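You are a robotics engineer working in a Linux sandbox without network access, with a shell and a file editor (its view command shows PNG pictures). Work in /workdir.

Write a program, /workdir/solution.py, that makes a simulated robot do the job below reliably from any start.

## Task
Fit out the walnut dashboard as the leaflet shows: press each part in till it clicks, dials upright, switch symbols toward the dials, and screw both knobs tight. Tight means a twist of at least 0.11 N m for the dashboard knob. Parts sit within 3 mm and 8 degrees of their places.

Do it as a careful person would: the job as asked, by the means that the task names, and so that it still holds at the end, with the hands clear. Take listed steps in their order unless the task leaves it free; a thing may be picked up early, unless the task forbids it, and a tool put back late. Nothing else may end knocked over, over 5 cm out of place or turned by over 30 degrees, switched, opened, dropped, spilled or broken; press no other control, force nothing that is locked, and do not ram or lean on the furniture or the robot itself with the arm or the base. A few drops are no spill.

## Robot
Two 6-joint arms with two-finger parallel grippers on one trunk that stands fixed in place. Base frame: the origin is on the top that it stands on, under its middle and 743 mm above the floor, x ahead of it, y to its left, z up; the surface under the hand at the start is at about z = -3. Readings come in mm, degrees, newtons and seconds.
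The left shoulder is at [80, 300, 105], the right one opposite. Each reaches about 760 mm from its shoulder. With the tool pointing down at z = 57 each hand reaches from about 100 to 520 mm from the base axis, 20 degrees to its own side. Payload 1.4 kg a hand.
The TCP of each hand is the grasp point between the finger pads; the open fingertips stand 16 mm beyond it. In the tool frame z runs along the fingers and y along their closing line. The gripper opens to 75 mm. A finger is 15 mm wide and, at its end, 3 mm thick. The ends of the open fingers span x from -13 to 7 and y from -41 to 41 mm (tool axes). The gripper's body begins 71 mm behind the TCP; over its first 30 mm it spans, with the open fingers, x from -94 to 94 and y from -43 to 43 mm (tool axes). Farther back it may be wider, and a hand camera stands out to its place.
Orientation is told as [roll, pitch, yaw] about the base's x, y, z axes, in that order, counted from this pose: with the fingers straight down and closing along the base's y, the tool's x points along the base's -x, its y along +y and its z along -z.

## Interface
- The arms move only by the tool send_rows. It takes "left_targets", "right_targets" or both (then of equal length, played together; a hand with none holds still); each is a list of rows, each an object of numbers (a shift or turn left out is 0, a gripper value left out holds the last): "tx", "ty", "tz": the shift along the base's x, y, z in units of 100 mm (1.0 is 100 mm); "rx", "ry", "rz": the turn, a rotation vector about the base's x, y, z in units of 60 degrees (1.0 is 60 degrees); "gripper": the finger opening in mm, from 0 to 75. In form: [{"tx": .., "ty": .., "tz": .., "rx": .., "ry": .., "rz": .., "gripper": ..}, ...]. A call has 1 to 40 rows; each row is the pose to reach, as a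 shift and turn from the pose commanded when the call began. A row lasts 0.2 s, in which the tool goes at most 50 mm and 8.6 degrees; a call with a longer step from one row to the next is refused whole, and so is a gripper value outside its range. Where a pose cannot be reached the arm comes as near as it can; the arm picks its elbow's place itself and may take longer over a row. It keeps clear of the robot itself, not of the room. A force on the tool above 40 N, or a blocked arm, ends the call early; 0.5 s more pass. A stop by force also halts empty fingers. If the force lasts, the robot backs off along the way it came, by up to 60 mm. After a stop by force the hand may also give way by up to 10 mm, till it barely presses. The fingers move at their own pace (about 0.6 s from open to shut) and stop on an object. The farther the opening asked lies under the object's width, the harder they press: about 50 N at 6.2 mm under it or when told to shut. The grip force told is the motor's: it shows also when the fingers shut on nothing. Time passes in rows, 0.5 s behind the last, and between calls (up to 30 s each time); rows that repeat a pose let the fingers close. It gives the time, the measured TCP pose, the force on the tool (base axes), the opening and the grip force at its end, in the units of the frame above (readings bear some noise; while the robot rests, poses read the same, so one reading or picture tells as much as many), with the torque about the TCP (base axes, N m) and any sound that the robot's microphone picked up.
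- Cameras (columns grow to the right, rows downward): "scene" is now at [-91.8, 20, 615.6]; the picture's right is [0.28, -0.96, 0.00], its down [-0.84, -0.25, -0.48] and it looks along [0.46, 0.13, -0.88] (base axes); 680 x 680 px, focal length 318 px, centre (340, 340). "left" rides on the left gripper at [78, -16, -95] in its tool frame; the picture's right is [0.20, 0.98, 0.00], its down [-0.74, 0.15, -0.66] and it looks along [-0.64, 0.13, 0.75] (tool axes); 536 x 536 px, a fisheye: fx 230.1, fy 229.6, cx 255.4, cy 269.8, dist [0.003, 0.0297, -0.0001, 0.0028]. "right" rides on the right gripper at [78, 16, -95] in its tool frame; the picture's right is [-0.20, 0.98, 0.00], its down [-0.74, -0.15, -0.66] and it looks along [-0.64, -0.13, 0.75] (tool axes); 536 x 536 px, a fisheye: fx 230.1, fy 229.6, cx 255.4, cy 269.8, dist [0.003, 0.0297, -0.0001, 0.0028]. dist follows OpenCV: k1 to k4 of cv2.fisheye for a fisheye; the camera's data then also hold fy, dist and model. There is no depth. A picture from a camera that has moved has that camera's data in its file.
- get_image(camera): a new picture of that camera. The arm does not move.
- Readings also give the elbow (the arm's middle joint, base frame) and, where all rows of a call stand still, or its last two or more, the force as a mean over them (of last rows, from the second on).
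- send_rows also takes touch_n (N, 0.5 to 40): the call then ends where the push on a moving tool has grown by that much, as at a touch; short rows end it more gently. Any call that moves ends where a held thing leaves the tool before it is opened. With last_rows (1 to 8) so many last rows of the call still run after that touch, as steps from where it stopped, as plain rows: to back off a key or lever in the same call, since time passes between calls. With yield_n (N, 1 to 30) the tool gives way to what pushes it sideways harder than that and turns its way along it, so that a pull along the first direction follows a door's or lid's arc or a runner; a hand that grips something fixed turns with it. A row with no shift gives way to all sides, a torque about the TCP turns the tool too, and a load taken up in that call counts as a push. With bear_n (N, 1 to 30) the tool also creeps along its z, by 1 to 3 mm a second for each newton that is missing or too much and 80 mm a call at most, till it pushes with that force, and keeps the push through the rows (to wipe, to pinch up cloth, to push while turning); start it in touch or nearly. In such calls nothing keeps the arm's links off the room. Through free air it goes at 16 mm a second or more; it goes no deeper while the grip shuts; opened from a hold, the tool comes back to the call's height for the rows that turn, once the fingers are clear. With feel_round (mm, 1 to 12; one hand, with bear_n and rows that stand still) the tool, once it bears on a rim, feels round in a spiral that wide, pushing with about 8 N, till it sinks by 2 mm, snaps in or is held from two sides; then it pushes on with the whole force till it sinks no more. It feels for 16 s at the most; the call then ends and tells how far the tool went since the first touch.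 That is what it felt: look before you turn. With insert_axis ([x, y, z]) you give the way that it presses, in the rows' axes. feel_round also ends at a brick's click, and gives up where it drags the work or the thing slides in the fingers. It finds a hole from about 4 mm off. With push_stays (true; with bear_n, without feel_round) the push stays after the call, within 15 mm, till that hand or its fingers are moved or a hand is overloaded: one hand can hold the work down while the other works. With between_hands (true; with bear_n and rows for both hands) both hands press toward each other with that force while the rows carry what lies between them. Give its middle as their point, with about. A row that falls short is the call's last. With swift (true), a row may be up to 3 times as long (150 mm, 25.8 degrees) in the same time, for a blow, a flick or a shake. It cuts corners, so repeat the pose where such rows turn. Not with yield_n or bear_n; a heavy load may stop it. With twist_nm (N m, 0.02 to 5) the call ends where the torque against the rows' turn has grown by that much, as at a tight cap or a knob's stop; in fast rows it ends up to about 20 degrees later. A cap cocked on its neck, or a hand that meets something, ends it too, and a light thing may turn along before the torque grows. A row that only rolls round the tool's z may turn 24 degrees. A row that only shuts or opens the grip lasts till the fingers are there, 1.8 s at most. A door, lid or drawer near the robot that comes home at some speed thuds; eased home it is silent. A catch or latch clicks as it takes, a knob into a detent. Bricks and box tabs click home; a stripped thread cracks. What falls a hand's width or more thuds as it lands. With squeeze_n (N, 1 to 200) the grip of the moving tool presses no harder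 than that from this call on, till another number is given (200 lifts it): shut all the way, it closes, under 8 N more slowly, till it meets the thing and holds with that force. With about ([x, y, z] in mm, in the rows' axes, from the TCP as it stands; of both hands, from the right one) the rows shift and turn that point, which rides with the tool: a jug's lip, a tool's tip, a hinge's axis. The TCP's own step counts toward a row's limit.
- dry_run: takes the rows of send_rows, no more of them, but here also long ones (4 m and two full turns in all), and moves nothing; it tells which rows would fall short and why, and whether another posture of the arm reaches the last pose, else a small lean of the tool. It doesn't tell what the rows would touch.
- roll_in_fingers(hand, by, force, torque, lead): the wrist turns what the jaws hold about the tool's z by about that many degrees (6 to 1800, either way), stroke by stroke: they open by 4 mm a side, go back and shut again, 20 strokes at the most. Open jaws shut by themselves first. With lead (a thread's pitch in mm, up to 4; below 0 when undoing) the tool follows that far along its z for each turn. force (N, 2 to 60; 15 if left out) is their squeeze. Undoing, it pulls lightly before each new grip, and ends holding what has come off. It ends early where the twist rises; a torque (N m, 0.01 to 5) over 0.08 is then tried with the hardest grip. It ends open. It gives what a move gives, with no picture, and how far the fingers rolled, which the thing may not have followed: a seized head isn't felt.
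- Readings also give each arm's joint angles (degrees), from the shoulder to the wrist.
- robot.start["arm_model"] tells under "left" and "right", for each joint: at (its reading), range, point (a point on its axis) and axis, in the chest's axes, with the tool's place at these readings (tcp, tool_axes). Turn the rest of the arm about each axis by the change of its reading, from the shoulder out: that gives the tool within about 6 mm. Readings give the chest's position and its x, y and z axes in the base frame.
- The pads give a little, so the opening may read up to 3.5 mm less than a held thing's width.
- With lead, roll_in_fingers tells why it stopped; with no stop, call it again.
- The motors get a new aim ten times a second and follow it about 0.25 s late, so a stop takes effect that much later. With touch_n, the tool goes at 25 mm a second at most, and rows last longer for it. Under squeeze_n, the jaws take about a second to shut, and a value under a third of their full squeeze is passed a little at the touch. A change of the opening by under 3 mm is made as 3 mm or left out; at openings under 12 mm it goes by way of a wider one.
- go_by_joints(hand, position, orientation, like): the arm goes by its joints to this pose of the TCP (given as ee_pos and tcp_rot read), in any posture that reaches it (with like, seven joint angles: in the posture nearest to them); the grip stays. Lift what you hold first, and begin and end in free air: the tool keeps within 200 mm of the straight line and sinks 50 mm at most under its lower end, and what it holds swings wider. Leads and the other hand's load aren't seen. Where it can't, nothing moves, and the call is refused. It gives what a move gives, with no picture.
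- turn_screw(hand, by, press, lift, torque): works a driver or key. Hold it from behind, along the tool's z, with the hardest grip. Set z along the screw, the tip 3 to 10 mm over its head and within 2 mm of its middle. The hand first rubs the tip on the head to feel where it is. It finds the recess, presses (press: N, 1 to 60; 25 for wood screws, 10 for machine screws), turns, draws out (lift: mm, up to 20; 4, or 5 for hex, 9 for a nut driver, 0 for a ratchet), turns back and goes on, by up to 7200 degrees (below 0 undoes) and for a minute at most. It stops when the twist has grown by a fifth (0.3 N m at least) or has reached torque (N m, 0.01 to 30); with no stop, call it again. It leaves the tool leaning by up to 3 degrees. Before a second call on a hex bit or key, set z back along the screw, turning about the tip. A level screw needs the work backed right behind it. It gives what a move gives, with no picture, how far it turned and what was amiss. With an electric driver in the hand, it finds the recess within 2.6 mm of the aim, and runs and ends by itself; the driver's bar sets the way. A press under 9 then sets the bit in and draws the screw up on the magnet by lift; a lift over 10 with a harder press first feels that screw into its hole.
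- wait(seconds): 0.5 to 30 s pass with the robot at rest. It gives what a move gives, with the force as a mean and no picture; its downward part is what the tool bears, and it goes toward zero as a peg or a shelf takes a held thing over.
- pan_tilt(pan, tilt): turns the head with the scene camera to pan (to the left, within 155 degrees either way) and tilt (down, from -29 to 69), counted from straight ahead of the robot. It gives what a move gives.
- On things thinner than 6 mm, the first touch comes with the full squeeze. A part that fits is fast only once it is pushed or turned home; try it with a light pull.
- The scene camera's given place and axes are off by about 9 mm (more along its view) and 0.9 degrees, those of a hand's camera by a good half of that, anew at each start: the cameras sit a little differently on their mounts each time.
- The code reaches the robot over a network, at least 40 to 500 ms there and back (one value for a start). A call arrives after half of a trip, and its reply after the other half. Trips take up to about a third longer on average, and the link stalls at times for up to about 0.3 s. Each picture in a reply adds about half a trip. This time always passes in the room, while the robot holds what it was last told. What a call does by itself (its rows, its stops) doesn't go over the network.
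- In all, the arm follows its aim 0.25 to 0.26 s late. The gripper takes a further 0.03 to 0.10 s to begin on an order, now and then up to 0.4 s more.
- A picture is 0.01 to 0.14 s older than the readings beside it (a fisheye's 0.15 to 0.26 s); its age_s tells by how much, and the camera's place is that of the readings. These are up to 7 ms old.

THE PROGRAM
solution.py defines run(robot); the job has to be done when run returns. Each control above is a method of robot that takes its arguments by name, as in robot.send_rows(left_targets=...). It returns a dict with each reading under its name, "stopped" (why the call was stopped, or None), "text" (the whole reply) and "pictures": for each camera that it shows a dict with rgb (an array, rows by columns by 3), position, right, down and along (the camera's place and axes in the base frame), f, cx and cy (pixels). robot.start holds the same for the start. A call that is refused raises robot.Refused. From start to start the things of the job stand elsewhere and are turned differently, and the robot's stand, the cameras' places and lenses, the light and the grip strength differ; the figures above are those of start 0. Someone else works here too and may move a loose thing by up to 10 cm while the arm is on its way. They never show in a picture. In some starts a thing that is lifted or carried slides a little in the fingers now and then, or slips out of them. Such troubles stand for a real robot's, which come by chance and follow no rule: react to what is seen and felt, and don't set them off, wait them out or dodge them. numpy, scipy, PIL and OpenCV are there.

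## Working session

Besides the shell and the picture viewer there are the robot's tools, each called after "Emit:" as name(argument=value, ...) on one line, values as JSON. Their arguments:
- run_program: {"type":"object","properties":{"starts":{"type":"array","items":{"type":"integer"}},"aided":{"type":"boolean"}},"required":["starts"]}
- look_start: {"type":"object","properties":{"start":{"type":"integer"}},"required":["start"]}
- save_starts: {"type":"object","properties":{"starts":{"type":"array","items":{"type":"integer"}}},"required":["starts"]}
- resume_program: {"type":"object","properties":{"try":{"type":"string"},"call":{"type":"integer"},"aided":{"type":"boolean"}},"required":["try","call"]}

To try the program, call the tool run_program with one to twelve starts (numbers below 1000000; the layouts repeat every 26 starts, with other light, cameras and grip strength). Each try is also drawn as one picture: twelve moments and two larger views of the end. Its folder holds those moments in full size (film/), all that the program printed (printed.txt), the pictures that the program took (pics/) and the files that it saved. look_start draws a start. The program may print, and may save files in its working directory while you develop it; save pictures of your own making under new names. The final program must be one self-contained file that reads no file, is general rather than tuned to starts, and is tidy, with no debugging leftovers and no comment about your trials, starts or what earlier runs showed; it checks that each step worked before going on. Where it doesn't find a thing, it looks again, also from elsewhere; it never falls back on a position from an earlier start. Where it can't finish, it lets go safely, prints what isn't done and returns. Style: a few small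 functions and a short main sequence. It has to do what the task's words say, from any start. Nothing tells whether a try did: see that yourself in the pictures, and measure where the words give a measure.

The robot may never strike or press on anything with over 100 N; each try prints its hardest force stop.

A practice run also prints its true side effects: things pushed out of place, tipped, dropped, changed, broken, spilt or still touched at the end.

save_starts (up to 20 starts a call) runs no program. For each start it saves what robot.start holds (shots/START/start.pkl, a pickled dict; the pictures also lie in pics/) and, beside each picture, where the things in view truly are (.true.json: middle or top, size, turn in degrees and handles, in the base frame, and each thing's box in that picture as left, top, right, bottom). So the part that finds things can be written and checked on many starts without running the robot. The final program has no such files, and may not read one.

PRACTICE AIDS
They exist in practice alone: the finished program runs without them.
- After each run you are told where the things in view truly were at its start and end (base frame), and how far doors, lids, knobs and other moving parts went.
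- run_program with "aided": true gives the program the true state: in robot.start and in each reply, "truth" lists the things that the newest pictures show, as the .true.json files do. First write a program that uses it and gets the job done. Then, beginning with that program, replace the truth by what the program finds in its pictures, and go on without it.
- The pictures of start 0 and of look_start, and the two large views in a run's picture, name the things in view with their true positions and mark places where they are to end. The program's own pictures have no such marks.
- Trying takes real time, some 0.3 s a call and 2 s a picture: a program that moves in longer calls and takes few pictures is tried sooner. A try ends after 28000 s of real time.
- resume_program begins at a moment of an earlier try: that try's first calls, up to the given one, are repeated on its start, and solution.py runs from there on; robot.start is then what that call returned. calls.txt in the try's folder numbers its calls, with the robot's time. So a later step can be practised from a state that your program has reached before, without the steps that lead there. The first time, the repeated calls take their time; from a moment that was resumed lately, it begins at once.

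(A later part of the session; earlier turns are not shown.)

View /workdir/v/last038_a.png

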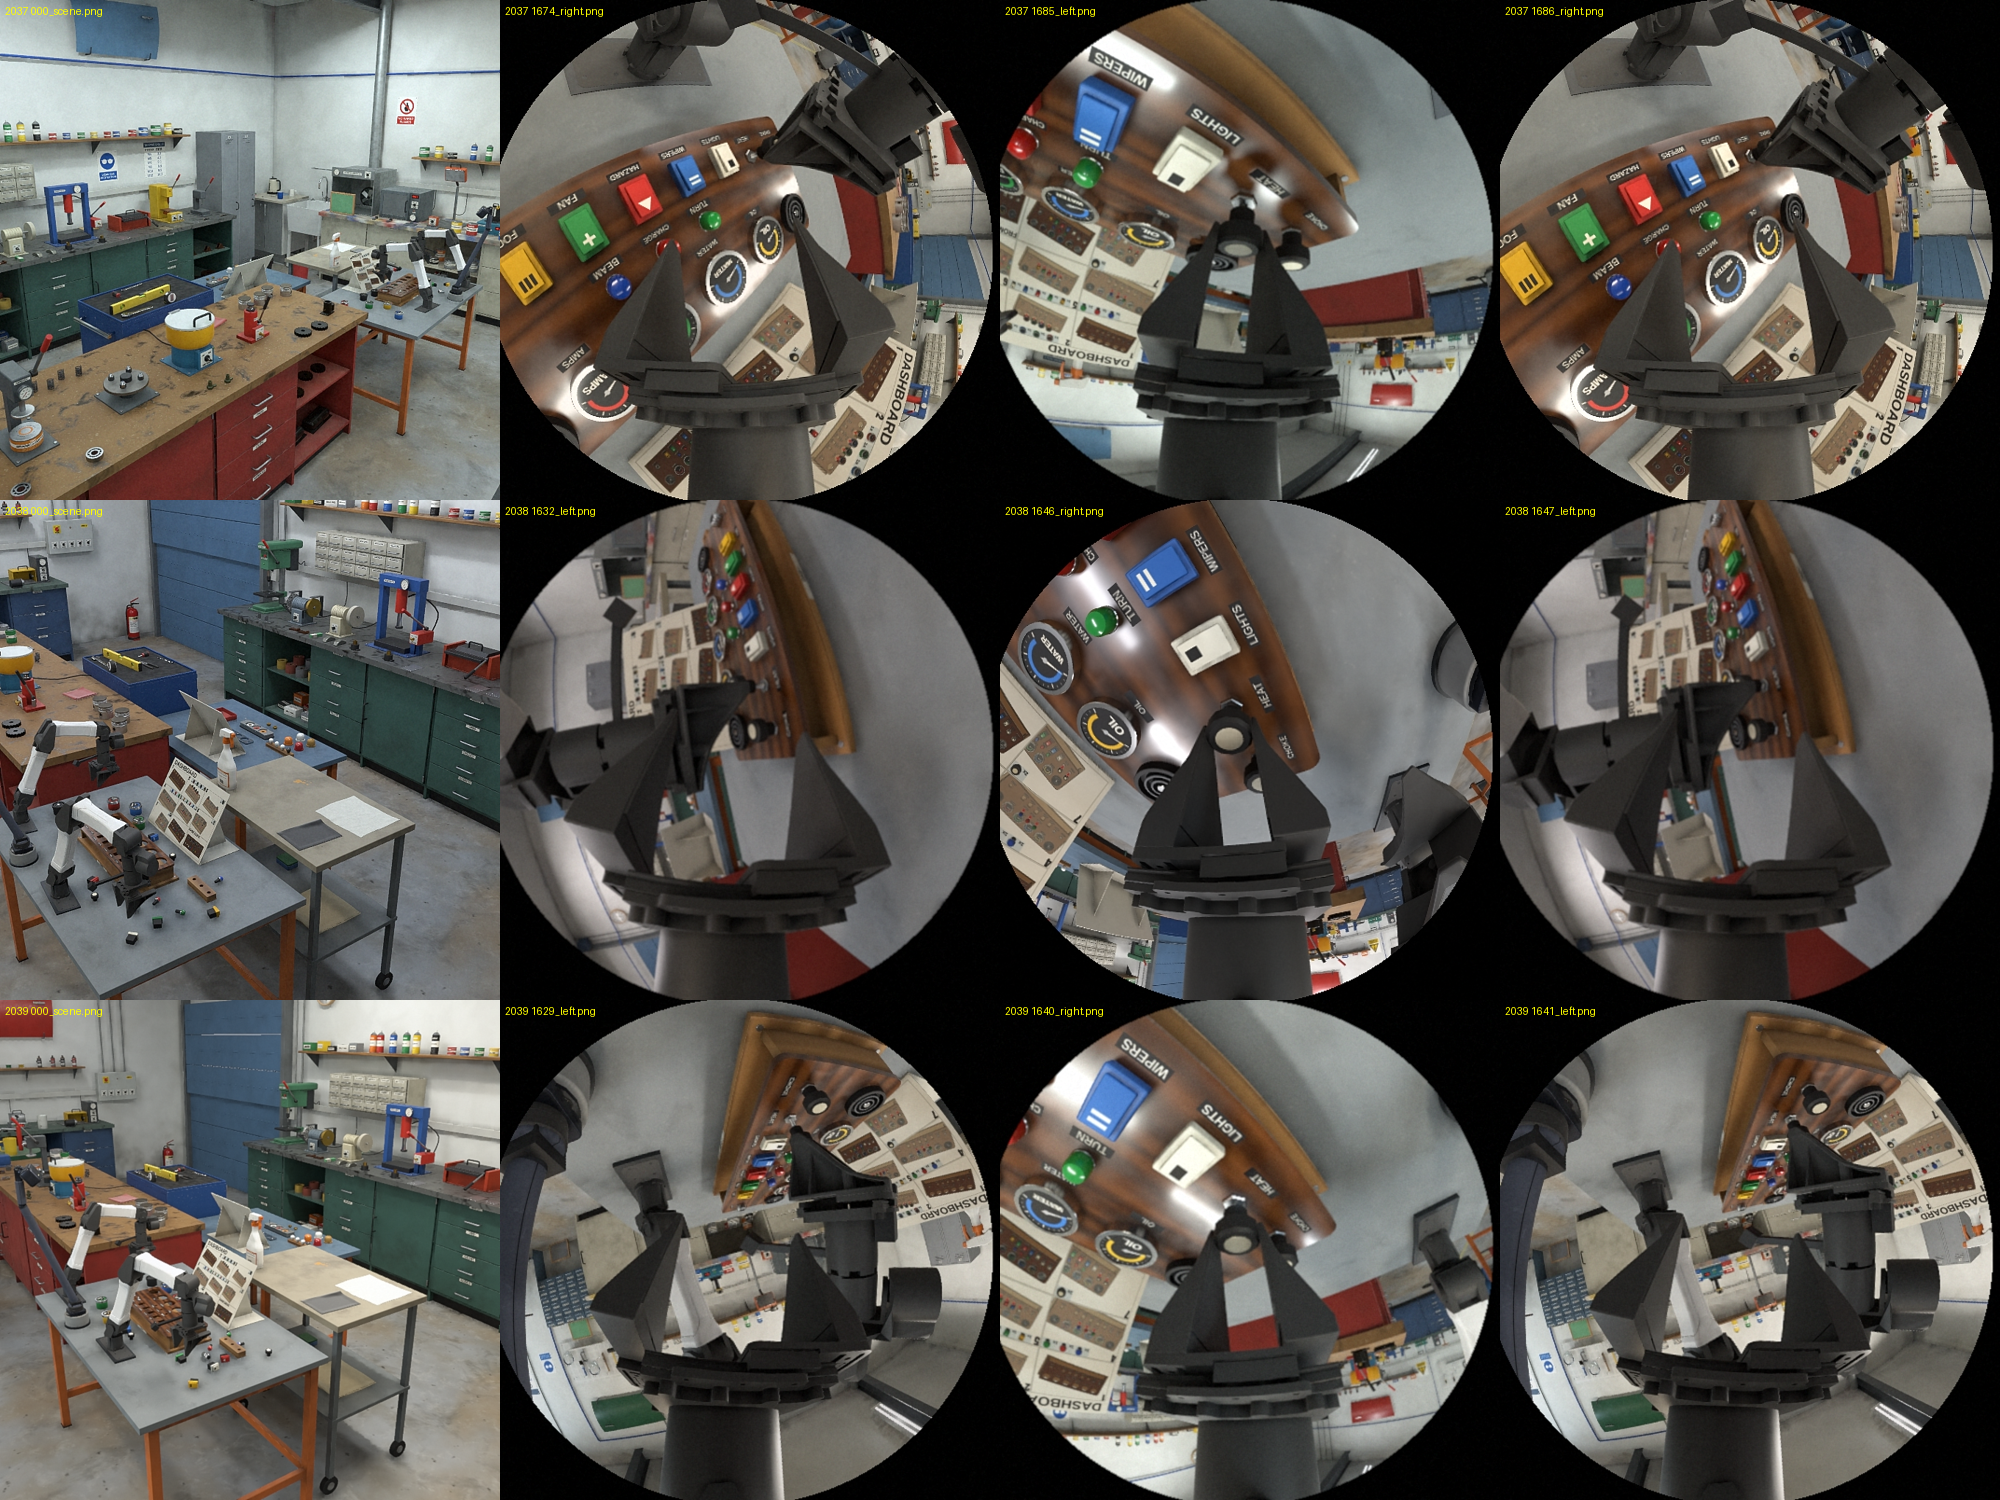

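View /workdir/v/last038_b.png

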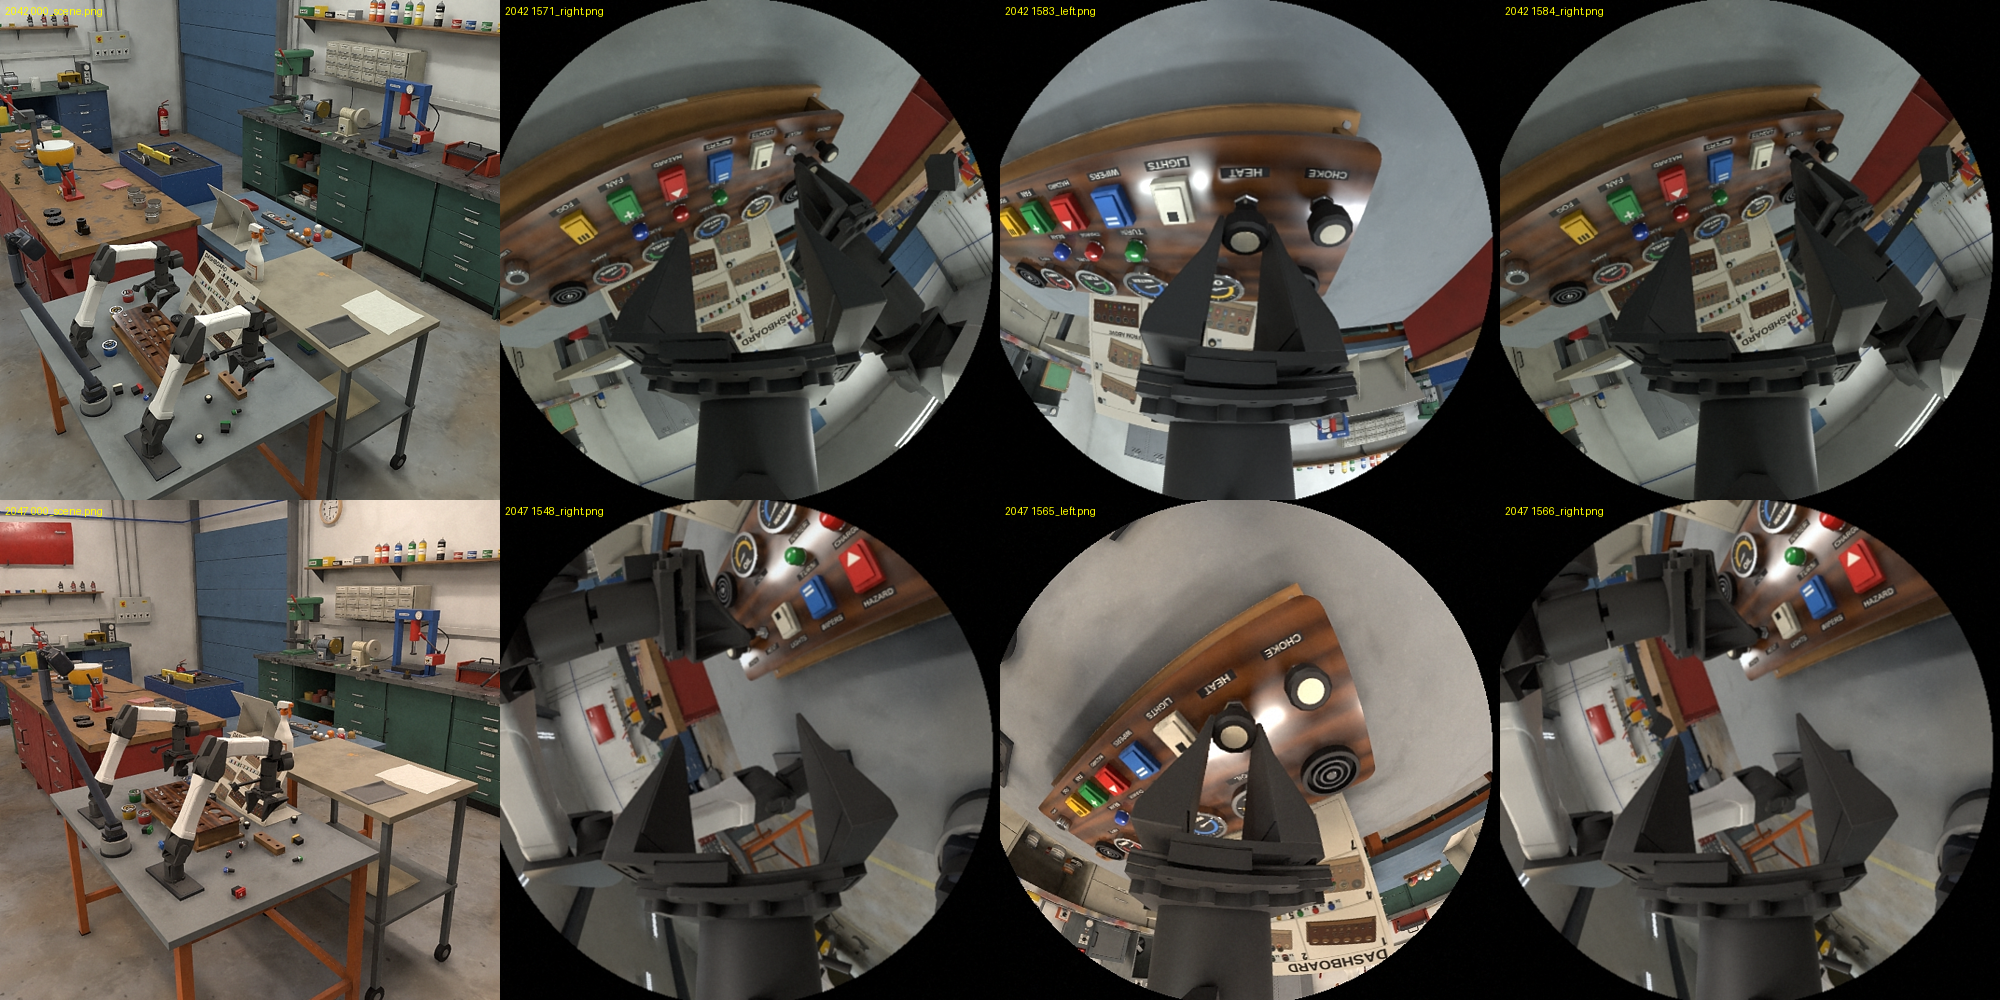

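```bash
cd /workdir; python - <<'E'
import glob,os
from PIL import Image, ImageDraw
fs=sorted(glob.glob('runs/038_start2037/pics/*right.png'),key=lambda f:int(os.path.basename(f).split('_')[0]))[-36::3]
W=480
im=Image.new('RGB',(W*4,W*3))
for k,f in enumerate(fs):
    p=Image.open(f).convert('RGB').resize((W,W))
    ImageDraw.Draw(p).text((5,5),os.path.basename(f),fill=(255,255,0))
    im.paste(p,((k%4)*W,(k//4)*W))
im.save('v/lighter2037.png')
c={2037:(398,290),2038:(130,355),2039:(165,325),2042:(160,345),2047:(195,315)}
im=Image.new('RGB',(640*3,640*2))
for k,(s,(x,y)) in enumerate(c.items()):
    f=sorted(glob.glob(f'runs/038_start{s}/film/11_*'))[0]
    p=Image.open(f).convert('RGB'); print(s,p.size)
    q=p.size[1]/500
    r=60*q
    p=p.crop((int(x*q-r),int(y*q-r),int(x*q+r),int(y*q+r))).resize((640,640),Image.LANCZOS)
    ImageDraw.Draw(p).text((5,5),str(s),fill=(255,255,0))
    im.paste(p,((k%3)*640,(k//3)*640))
im.save('v/endzoom038.png')
E
for s in 2038 2039 2042 2047; do echo == $s; tail -14 runs/038_start$s/calls.txt | cut -c1-260; done
echo; for d in runs/037_* runs/038_*; do echo "== $d"; cat $d/printed.txt | cut -c1-200; done
```

```text
2037 (640, 400)
2038 (640, 400)
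2039 (640, 400)
2042 (640, 400)
2047 (640, 400)
== 2038
1735 3524.2 s send_rows
1736 3525.4 s send_rows
1737 3527.0 s send_rows
1738 3528.5 s send_rows
1739 3530.1 s send_rows
1740 3531.5 s send_rows
1741 3532.9 s send_rows
1742 3534.3 s send_rows
1743 3535.7 s send_rows
1744 3537.2 s send_rows
1745 3538.8 s send_rows
1746 3540.6 s send_rows
1747 3541.6 s go_by_joints
1748 3548.2 s send_rows
== 2039
1674 3335.3 s send_rows
1675 3336.8 s send_rows
1676 3338.2 s send_rows
1677 3339.7 s send_rows
1678 3341.1 s send_rows
1679 3342.4 s send_rows
1680 3343.7 s send_rows
1681 3345.0 s send_rows
1682 3346.3 s send_rows
1683 3347.6 s send_rows
1684 3349.1 s send_rows
1685 3350.8 s send_rows
1686 3351.8 s go_by_joints
1687 3357.9 s send_rows
== 2042
1623 3400.5 s send_rows
1624 3402.1 s send_rows
1625 3403.5 s send_rows
1626 3405.1 s send_rows
1627 3406.5 s send_rows
1628 3407.9 s send_rows
1629 3409.3 s send_rows
1630 3410.7 s send_rows
1631 3412.1 s send_rows
1632 3413.5 s send_rows
1633 3415.1 s send_rows
1634 3416.9 s send_rows
1635 3417.9 s go_by_joints
1636 3420.9 s send_rows
== 2047
1611 2946.6 s send_rows
1612 2947.6 s send_rows
1613 2949.0 s send_rows
1614 2950.2 s send_rows
1615 2951.5 s send_rows
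1616 2952.7 s send_rows
1617 2953.9 s send_rows
1618 2955.1 s send_rows
1619 2956.3 s send_rows
1620 2957.4 s send_rows
1621 2958.8 s send_rows
1622 2960.4 s send_rows
1623 2961.2 s go_by_joints
1624 2964.0 s send_rows

== runs/037_start2024
yellow dial: it slipped out of the fingers
chrome lighter: the arm was stopped on its way
chrome lighter: it slipped out of the fingers
chrome lighter: it is not where it was seen
The dashboard is fitted out.
== runs/037_start2025
chrome lighter: it is not where it was seen
The dashboard is fitted out.
== runs/037_start2026
white switch: it slipped out of the fingers
white switch: it is not where it was seen
The dashboard is fitted out.
== runs/037_start2027
black vent: it is not where it was seen
The dashboard is fitted out.
== runs/037_start2028
red lamp: it has moved
red lamp: it is not where it was seen
red lamp: it has turned too far in the fingers
blue lamp: it has turned too far in the fingers
The dashboard is fitted out.
== runs/037_start2029
green lamp: it has turned too far in the fingers
The dashboard is fitted out.
== runs/037_start2030
black vent: it is not where it was seen
The dashboard is fitted out.
== runs/037_start2031
red dial: it is not where it was seen
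red lamp: it has turned too far in the fingers
The dashboard is fitted out.
== runs/037_start2032
The dashboard is fitted out.
== runs/037_start2033
The dashboard is fitted out.
== runs/037_start2034
green dial: it is not where it was seen
The dashboard is fitted out.
== runs/037_start2035
chrome lighter: it slipped out of the fingers
The dashboard is fitted out.
== runs/038_start2036
green lamp: it has turned too far in the fingers
blue lamp: it is not where it was seen
The dashboard is fitted out.
== runs/038_start2037
yellow switch: the arm was stopped on its way
yellow switch: it slipped out of the fingers
yellow switch: it is not where it was seen
The dashboard is fitted out.
== runs/038_start2038
The dashboard is fitted out.
== runs/038_start2039
The dashboard is fitted out.
== runs/038_start2040
black vent: the arm was stopped on its way
black vent: it slipped out of the fingers
The dashboard is fitted out.
== runs/038_start2041
The dashboard is fitted out.
== runs/038_start2042
The dashboard is fitted out.
== runs/038_start2043
red dial: it slipped out of the fingers
red dial: it is not where it was seen
green lamp: it has turned too far in the fingers
The dashboard is fitted out.
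== runs/038_start2044
The dashboard is fitted out.
== runs/038_start2045
Stopped: the dashboard was not found
Not done: yellow dial, blue dial, green dial, red dial, black vent, black vent, green lamp, red lamp, blue lamp, white switch, blue switch, red switch, green switch, yellow switch, chrome lighter, bla
== runs/038_start2046
green lamp: it has moved
green lamp: it is not where it was seen
The dashboard is fitted out.
== runs/038_start2047
The dashboard is fitted out.
```

View /workdir/v/lighter2037.png

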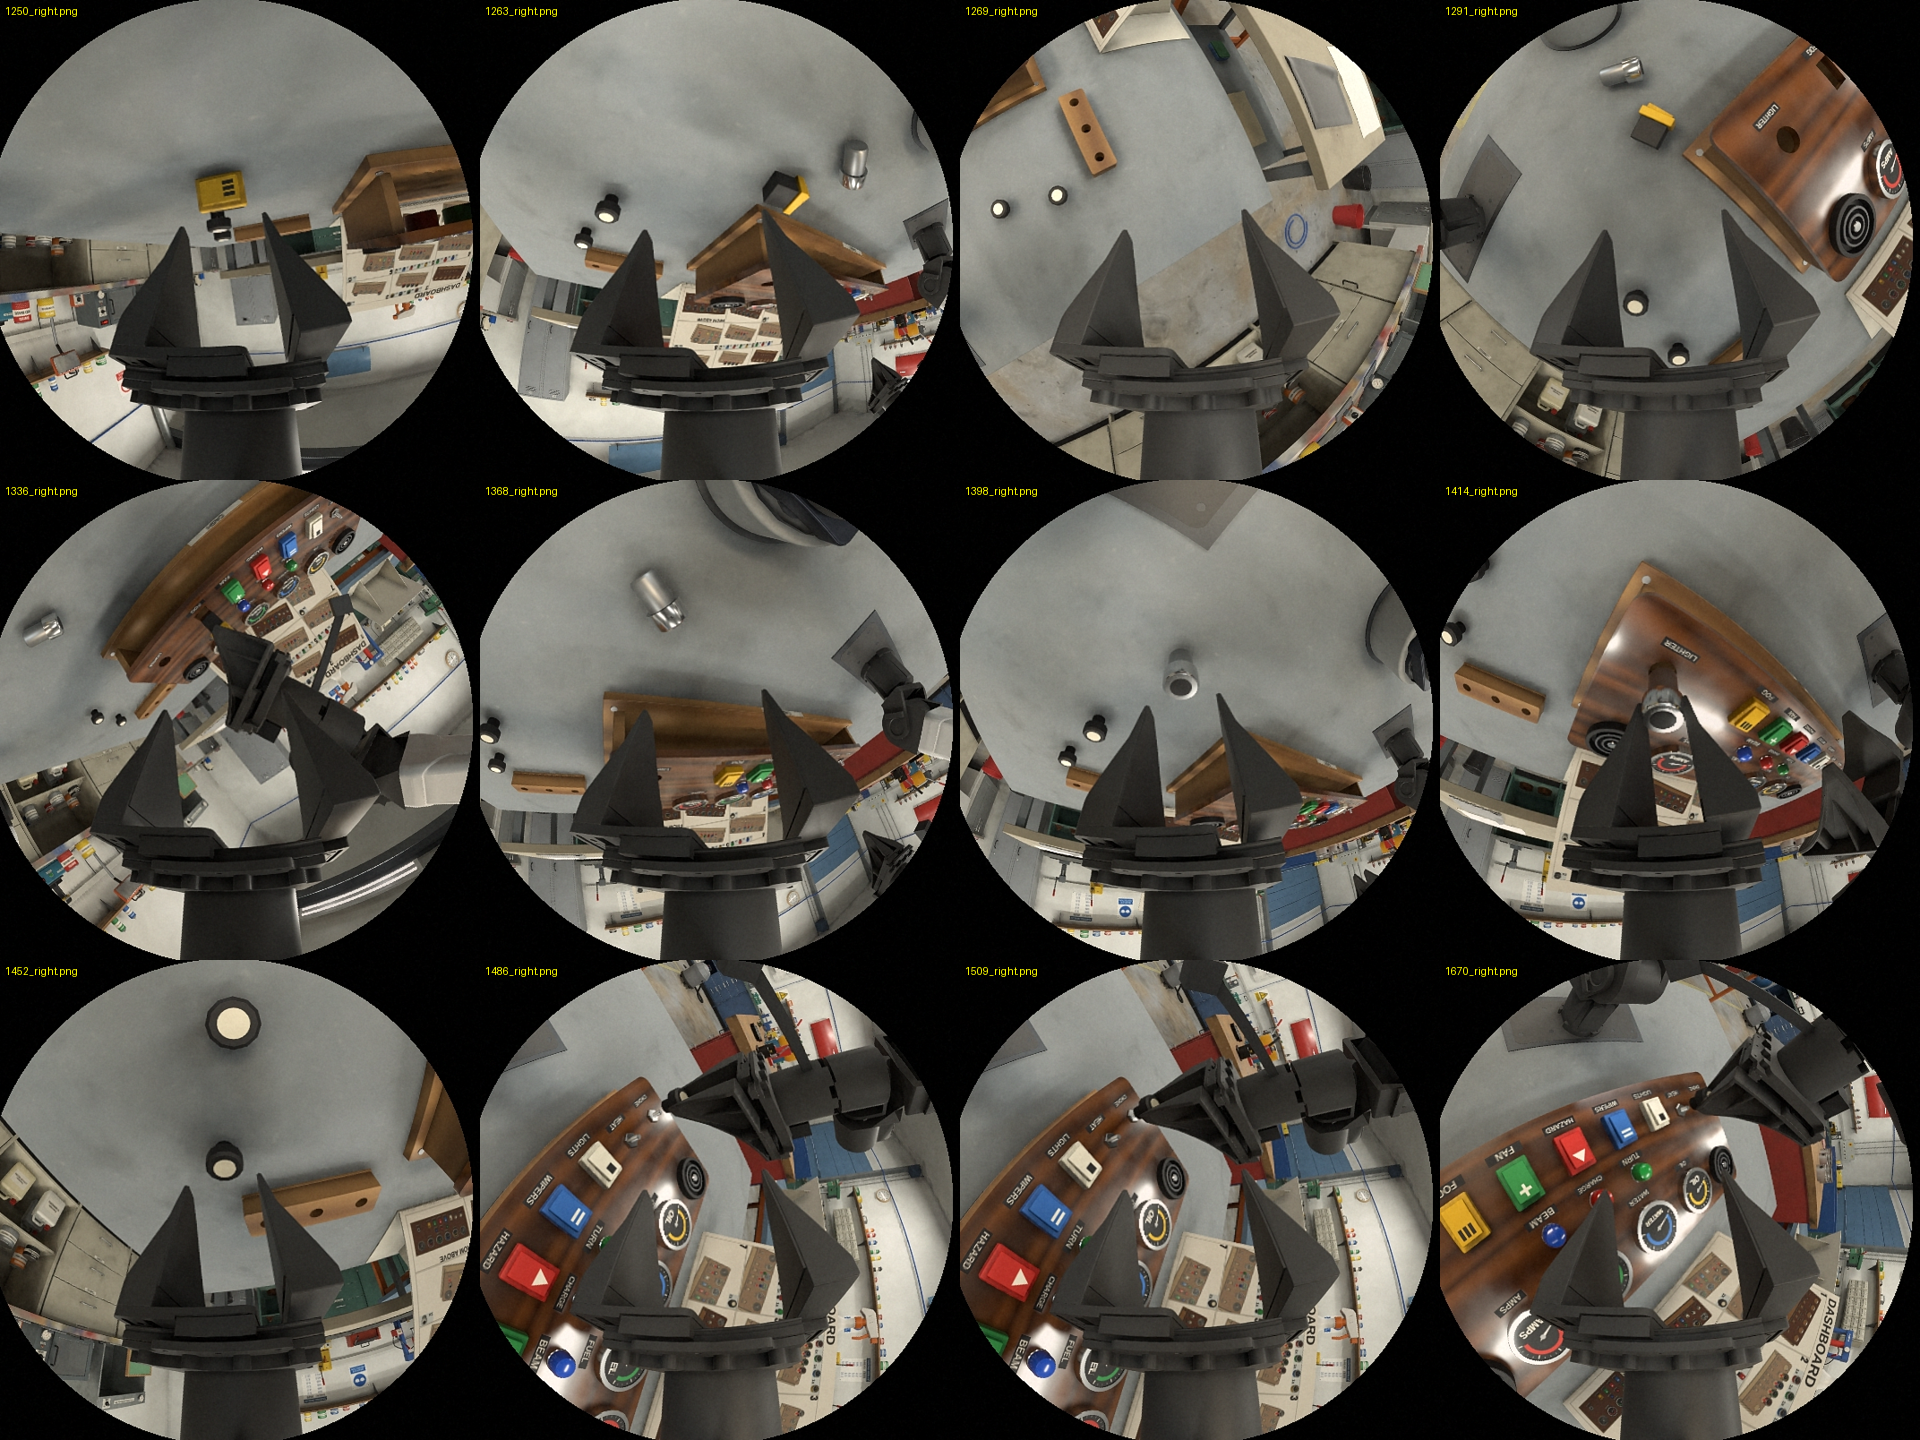

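View /workdir/v/endzoom038.png

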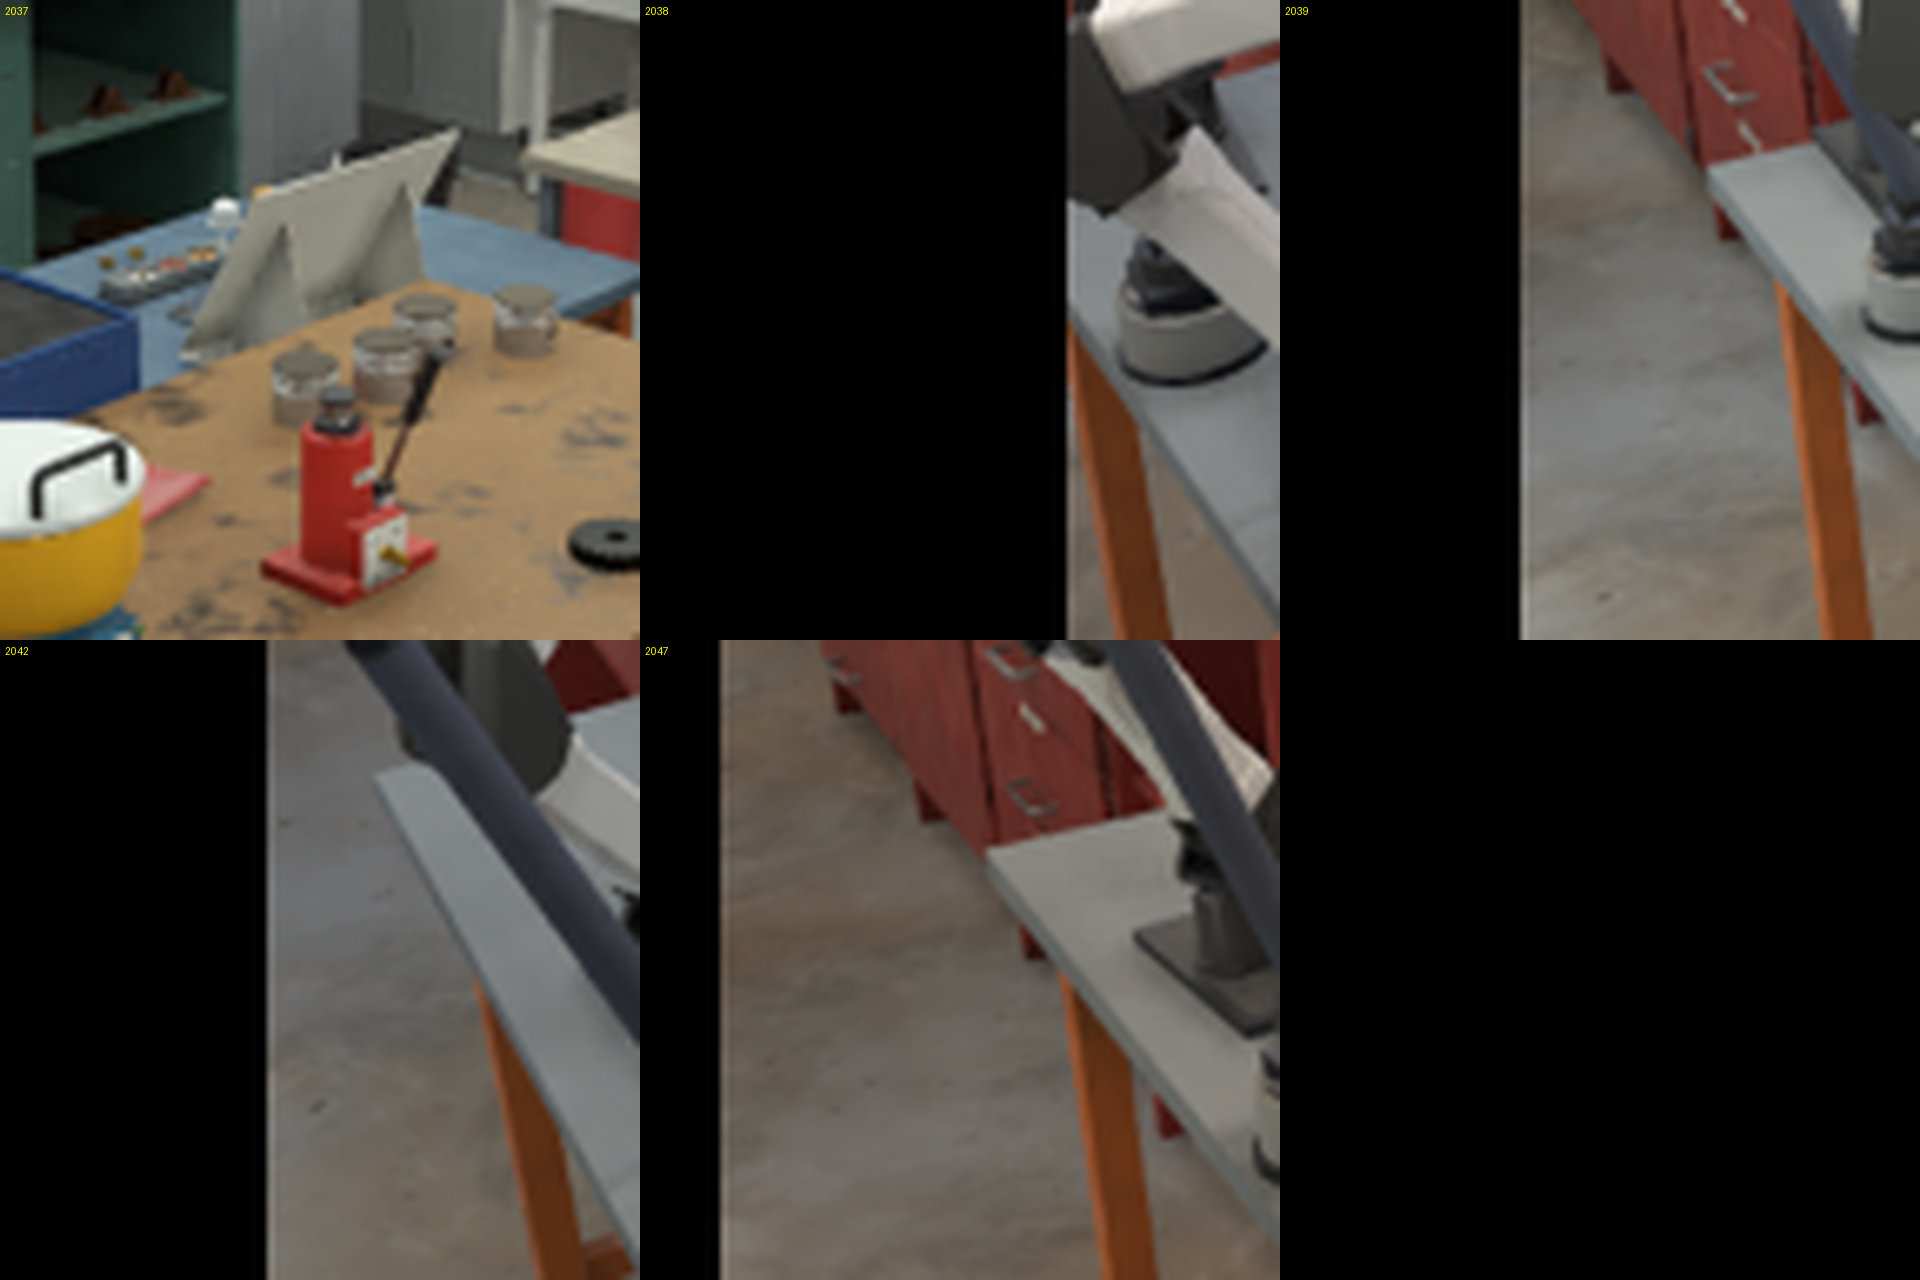

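```bash
cd /workdir; grep -n -B14 -A4 "stopped on its way" solution.py | head -90
```

```text
442-    def sweep(self, stations, gripper=None, pace=1.0):
443-        """Go through joint stations, easing in and out."""
444-        if not self.aim_known:
445-            self.resync()
446-        stations = np.vstack([solve(self.base, self.aim), *stations])
447-        q = np.concatenate([np.linspace(a, b, 200) for a, b in zip(stations, stations[1:])])
448-        poses = chain(self.base, q)[-1]
449-        effort = np.r_[0, np.cumsum(np.maximum(norm(np.diff(poses[:, :3, 3], axis=0), axis=1) / 42,
450-                                               norm(rotvec(poses[1:], poses[:-1]), axis=1) / (7.2 * DEG)))] / pace
451-        count = int(effort[-1]) + 3
452-        speed = np.minimum(np.minimum(np.arange(count) + 1, count - np.arange(count)), 3)
453-        marks = np.cumsum(speed) / speed.sum() * effort[-1]
454-        rows = chain(self.base, np.stack([np.interp(marks, effort, column) for column in q.T], -1))[-1]
455-        if not self.send(rows, gripper):
456:            raise Setback("the arm was stopped on its way")
457-
458-    def line(self, pose, step=12.0, gripper=None, **options):
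459-        """Aim the true tool straight to a pose, as far as the arm can follow."""
460-        start = self.aimed() @ shift(*PINCH)
```

```bash
cd /workdir; python - <<'E'
import glob,os
from PIL import Image, ImageDraw
c={2037:(398,290),2038:(130,355),2039:(165,325),2042:(160,345),2047:(195,315)}
im=Image.new('RGB',(640*3,640*2))
for k,(s,(x,y)) in enumerate(c.items()):
    f=sorted(glob.glob(f'runs/038_start{s}/film/11_*'))[0]
    p=Image.open(f).convert('RGB')
    q=.8; r=(35 if s==2037 else 65)*q
    p=p.crop((int(120+x*q-r),int(y*q-r),int(120+x*q+r),int(y*q+r))).resize((640,640),Image.LANCZOS)
    ImageDraw.Draw(p).text((5,5),str(s),fill=(255,255,0))
    im.paste(p,((k%3)*640,(k//3)*640))
im.save('v/endzoom038.png')
fs=[f for f in sorted(glob.glob('runs/038_start2037/pics/*.png'),key=lambda f:int(os.path.basename(f).split('_')[0])) if 1414<int(os.path.basename(f).split('_')[0])<1668]
print([os.path.basename(f) for f in fs])
fs=fs[:8]+fs[-4:]
W=480
im=Image.new('RGB',(W*4,W*3))
for k,f in enumerate(fs):
    p=Image.open(f).convert('RGB').resize((W,W))
    ImageDraw.Draw(p).text((5,5),os.path.basename(f),fill=(255,255,0))
    im.paste(p,((k%4)*W,(k//4)*W))
im.save('v/lighter2037b.png')
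E
```

```text
['1415_left.png', '1428_right.png', '1429_left.png', '1449_right.png', '1452_right.png', '1454_right.png', '1473_right.png', '1477_left.png', '1479_left.png', '1486_right.png', '1487_left.png', '1488_right.png', '1493_left.png', '1494_right.png', '1508_left.png', '1509_right.png', '1649_right.png', '1653_left.png', '1655_left.png']
```

View /workdir/v/endzoom038.png

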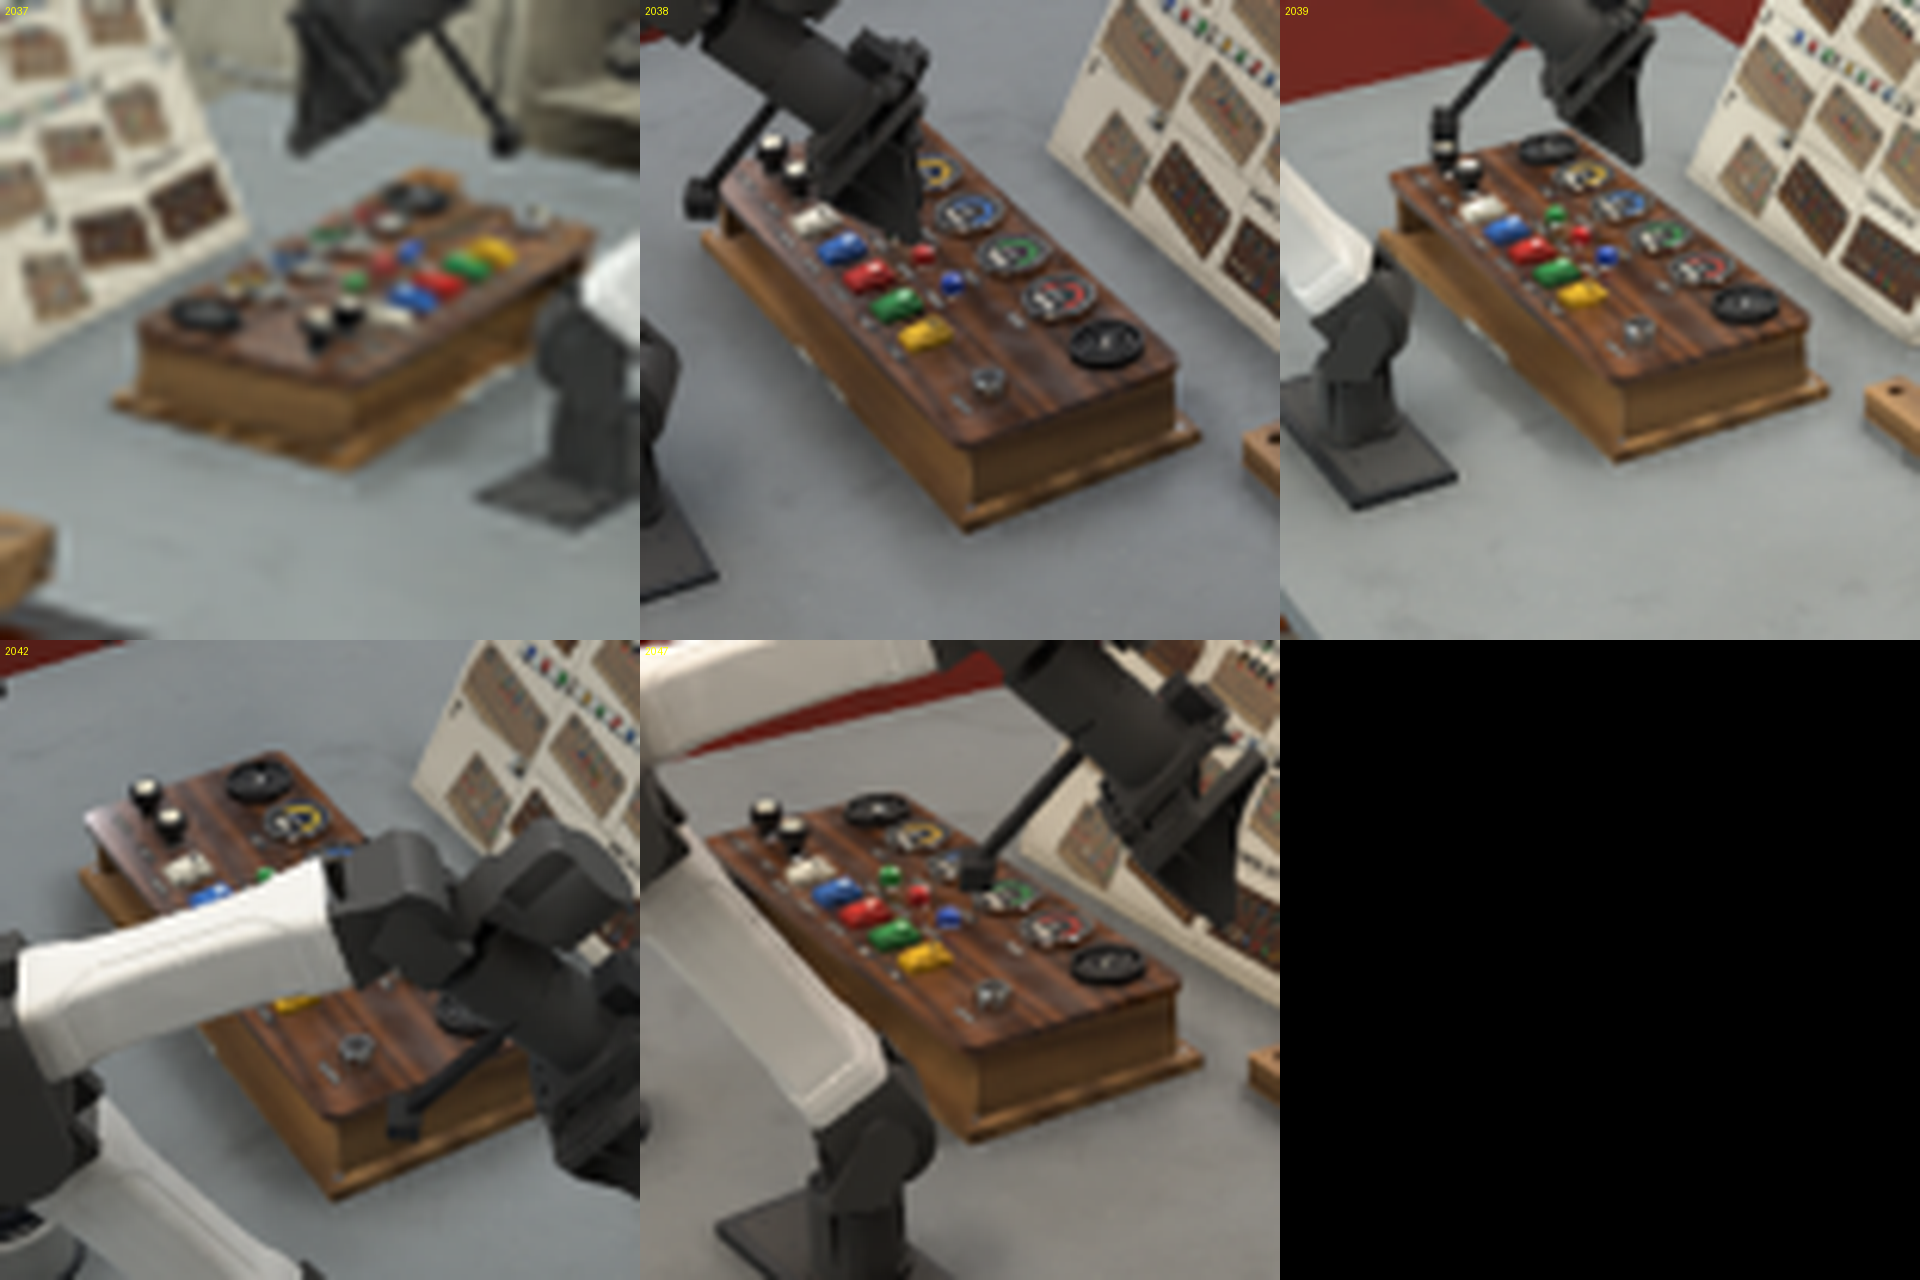

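View /workdir/v/lighter2037b.png

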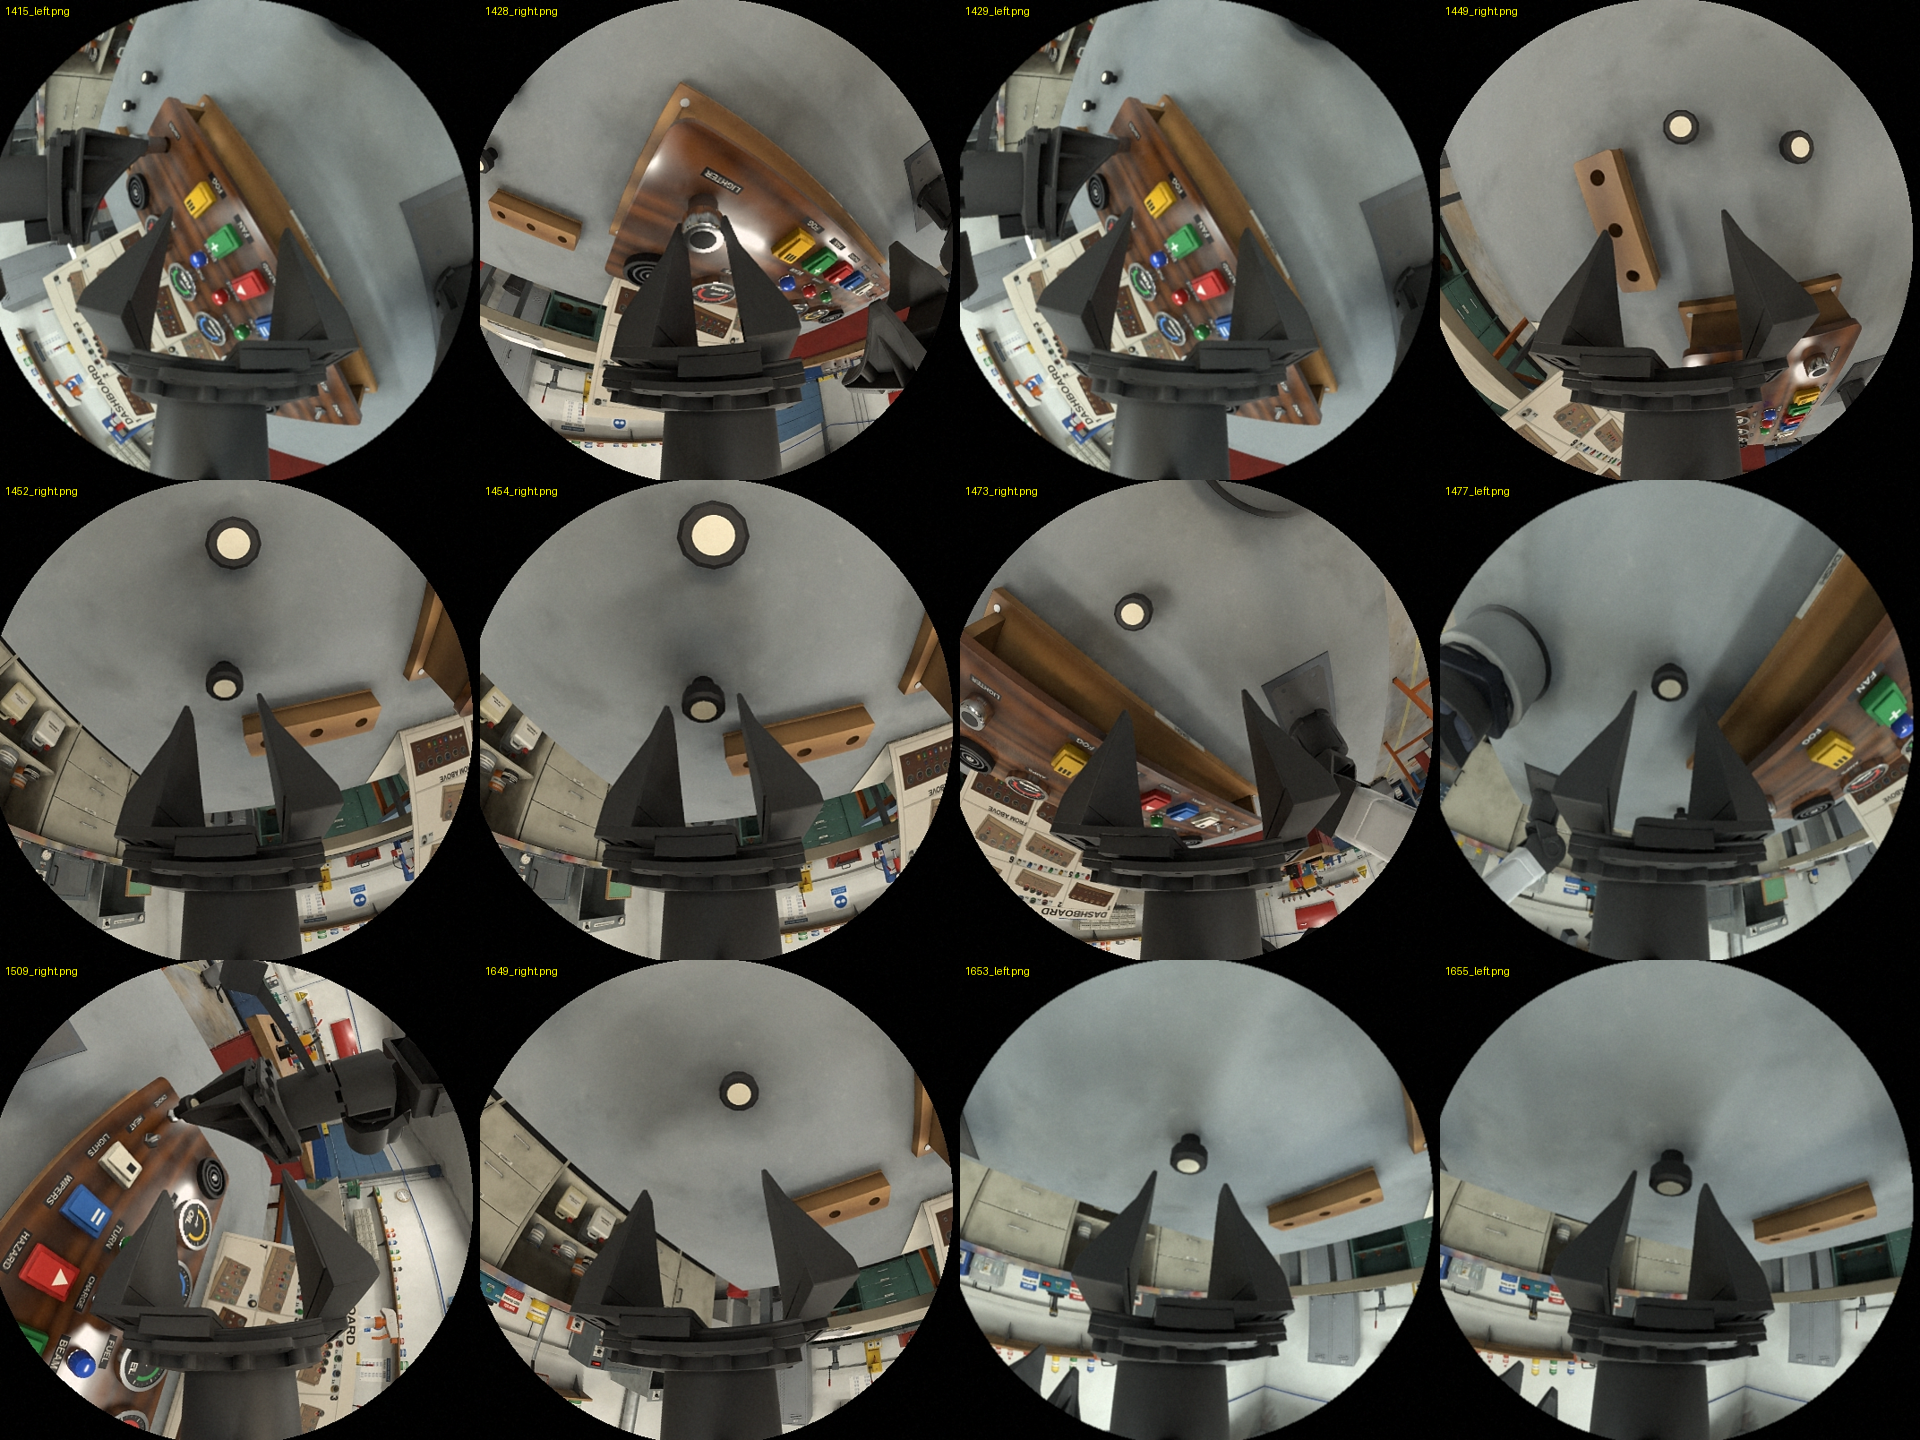

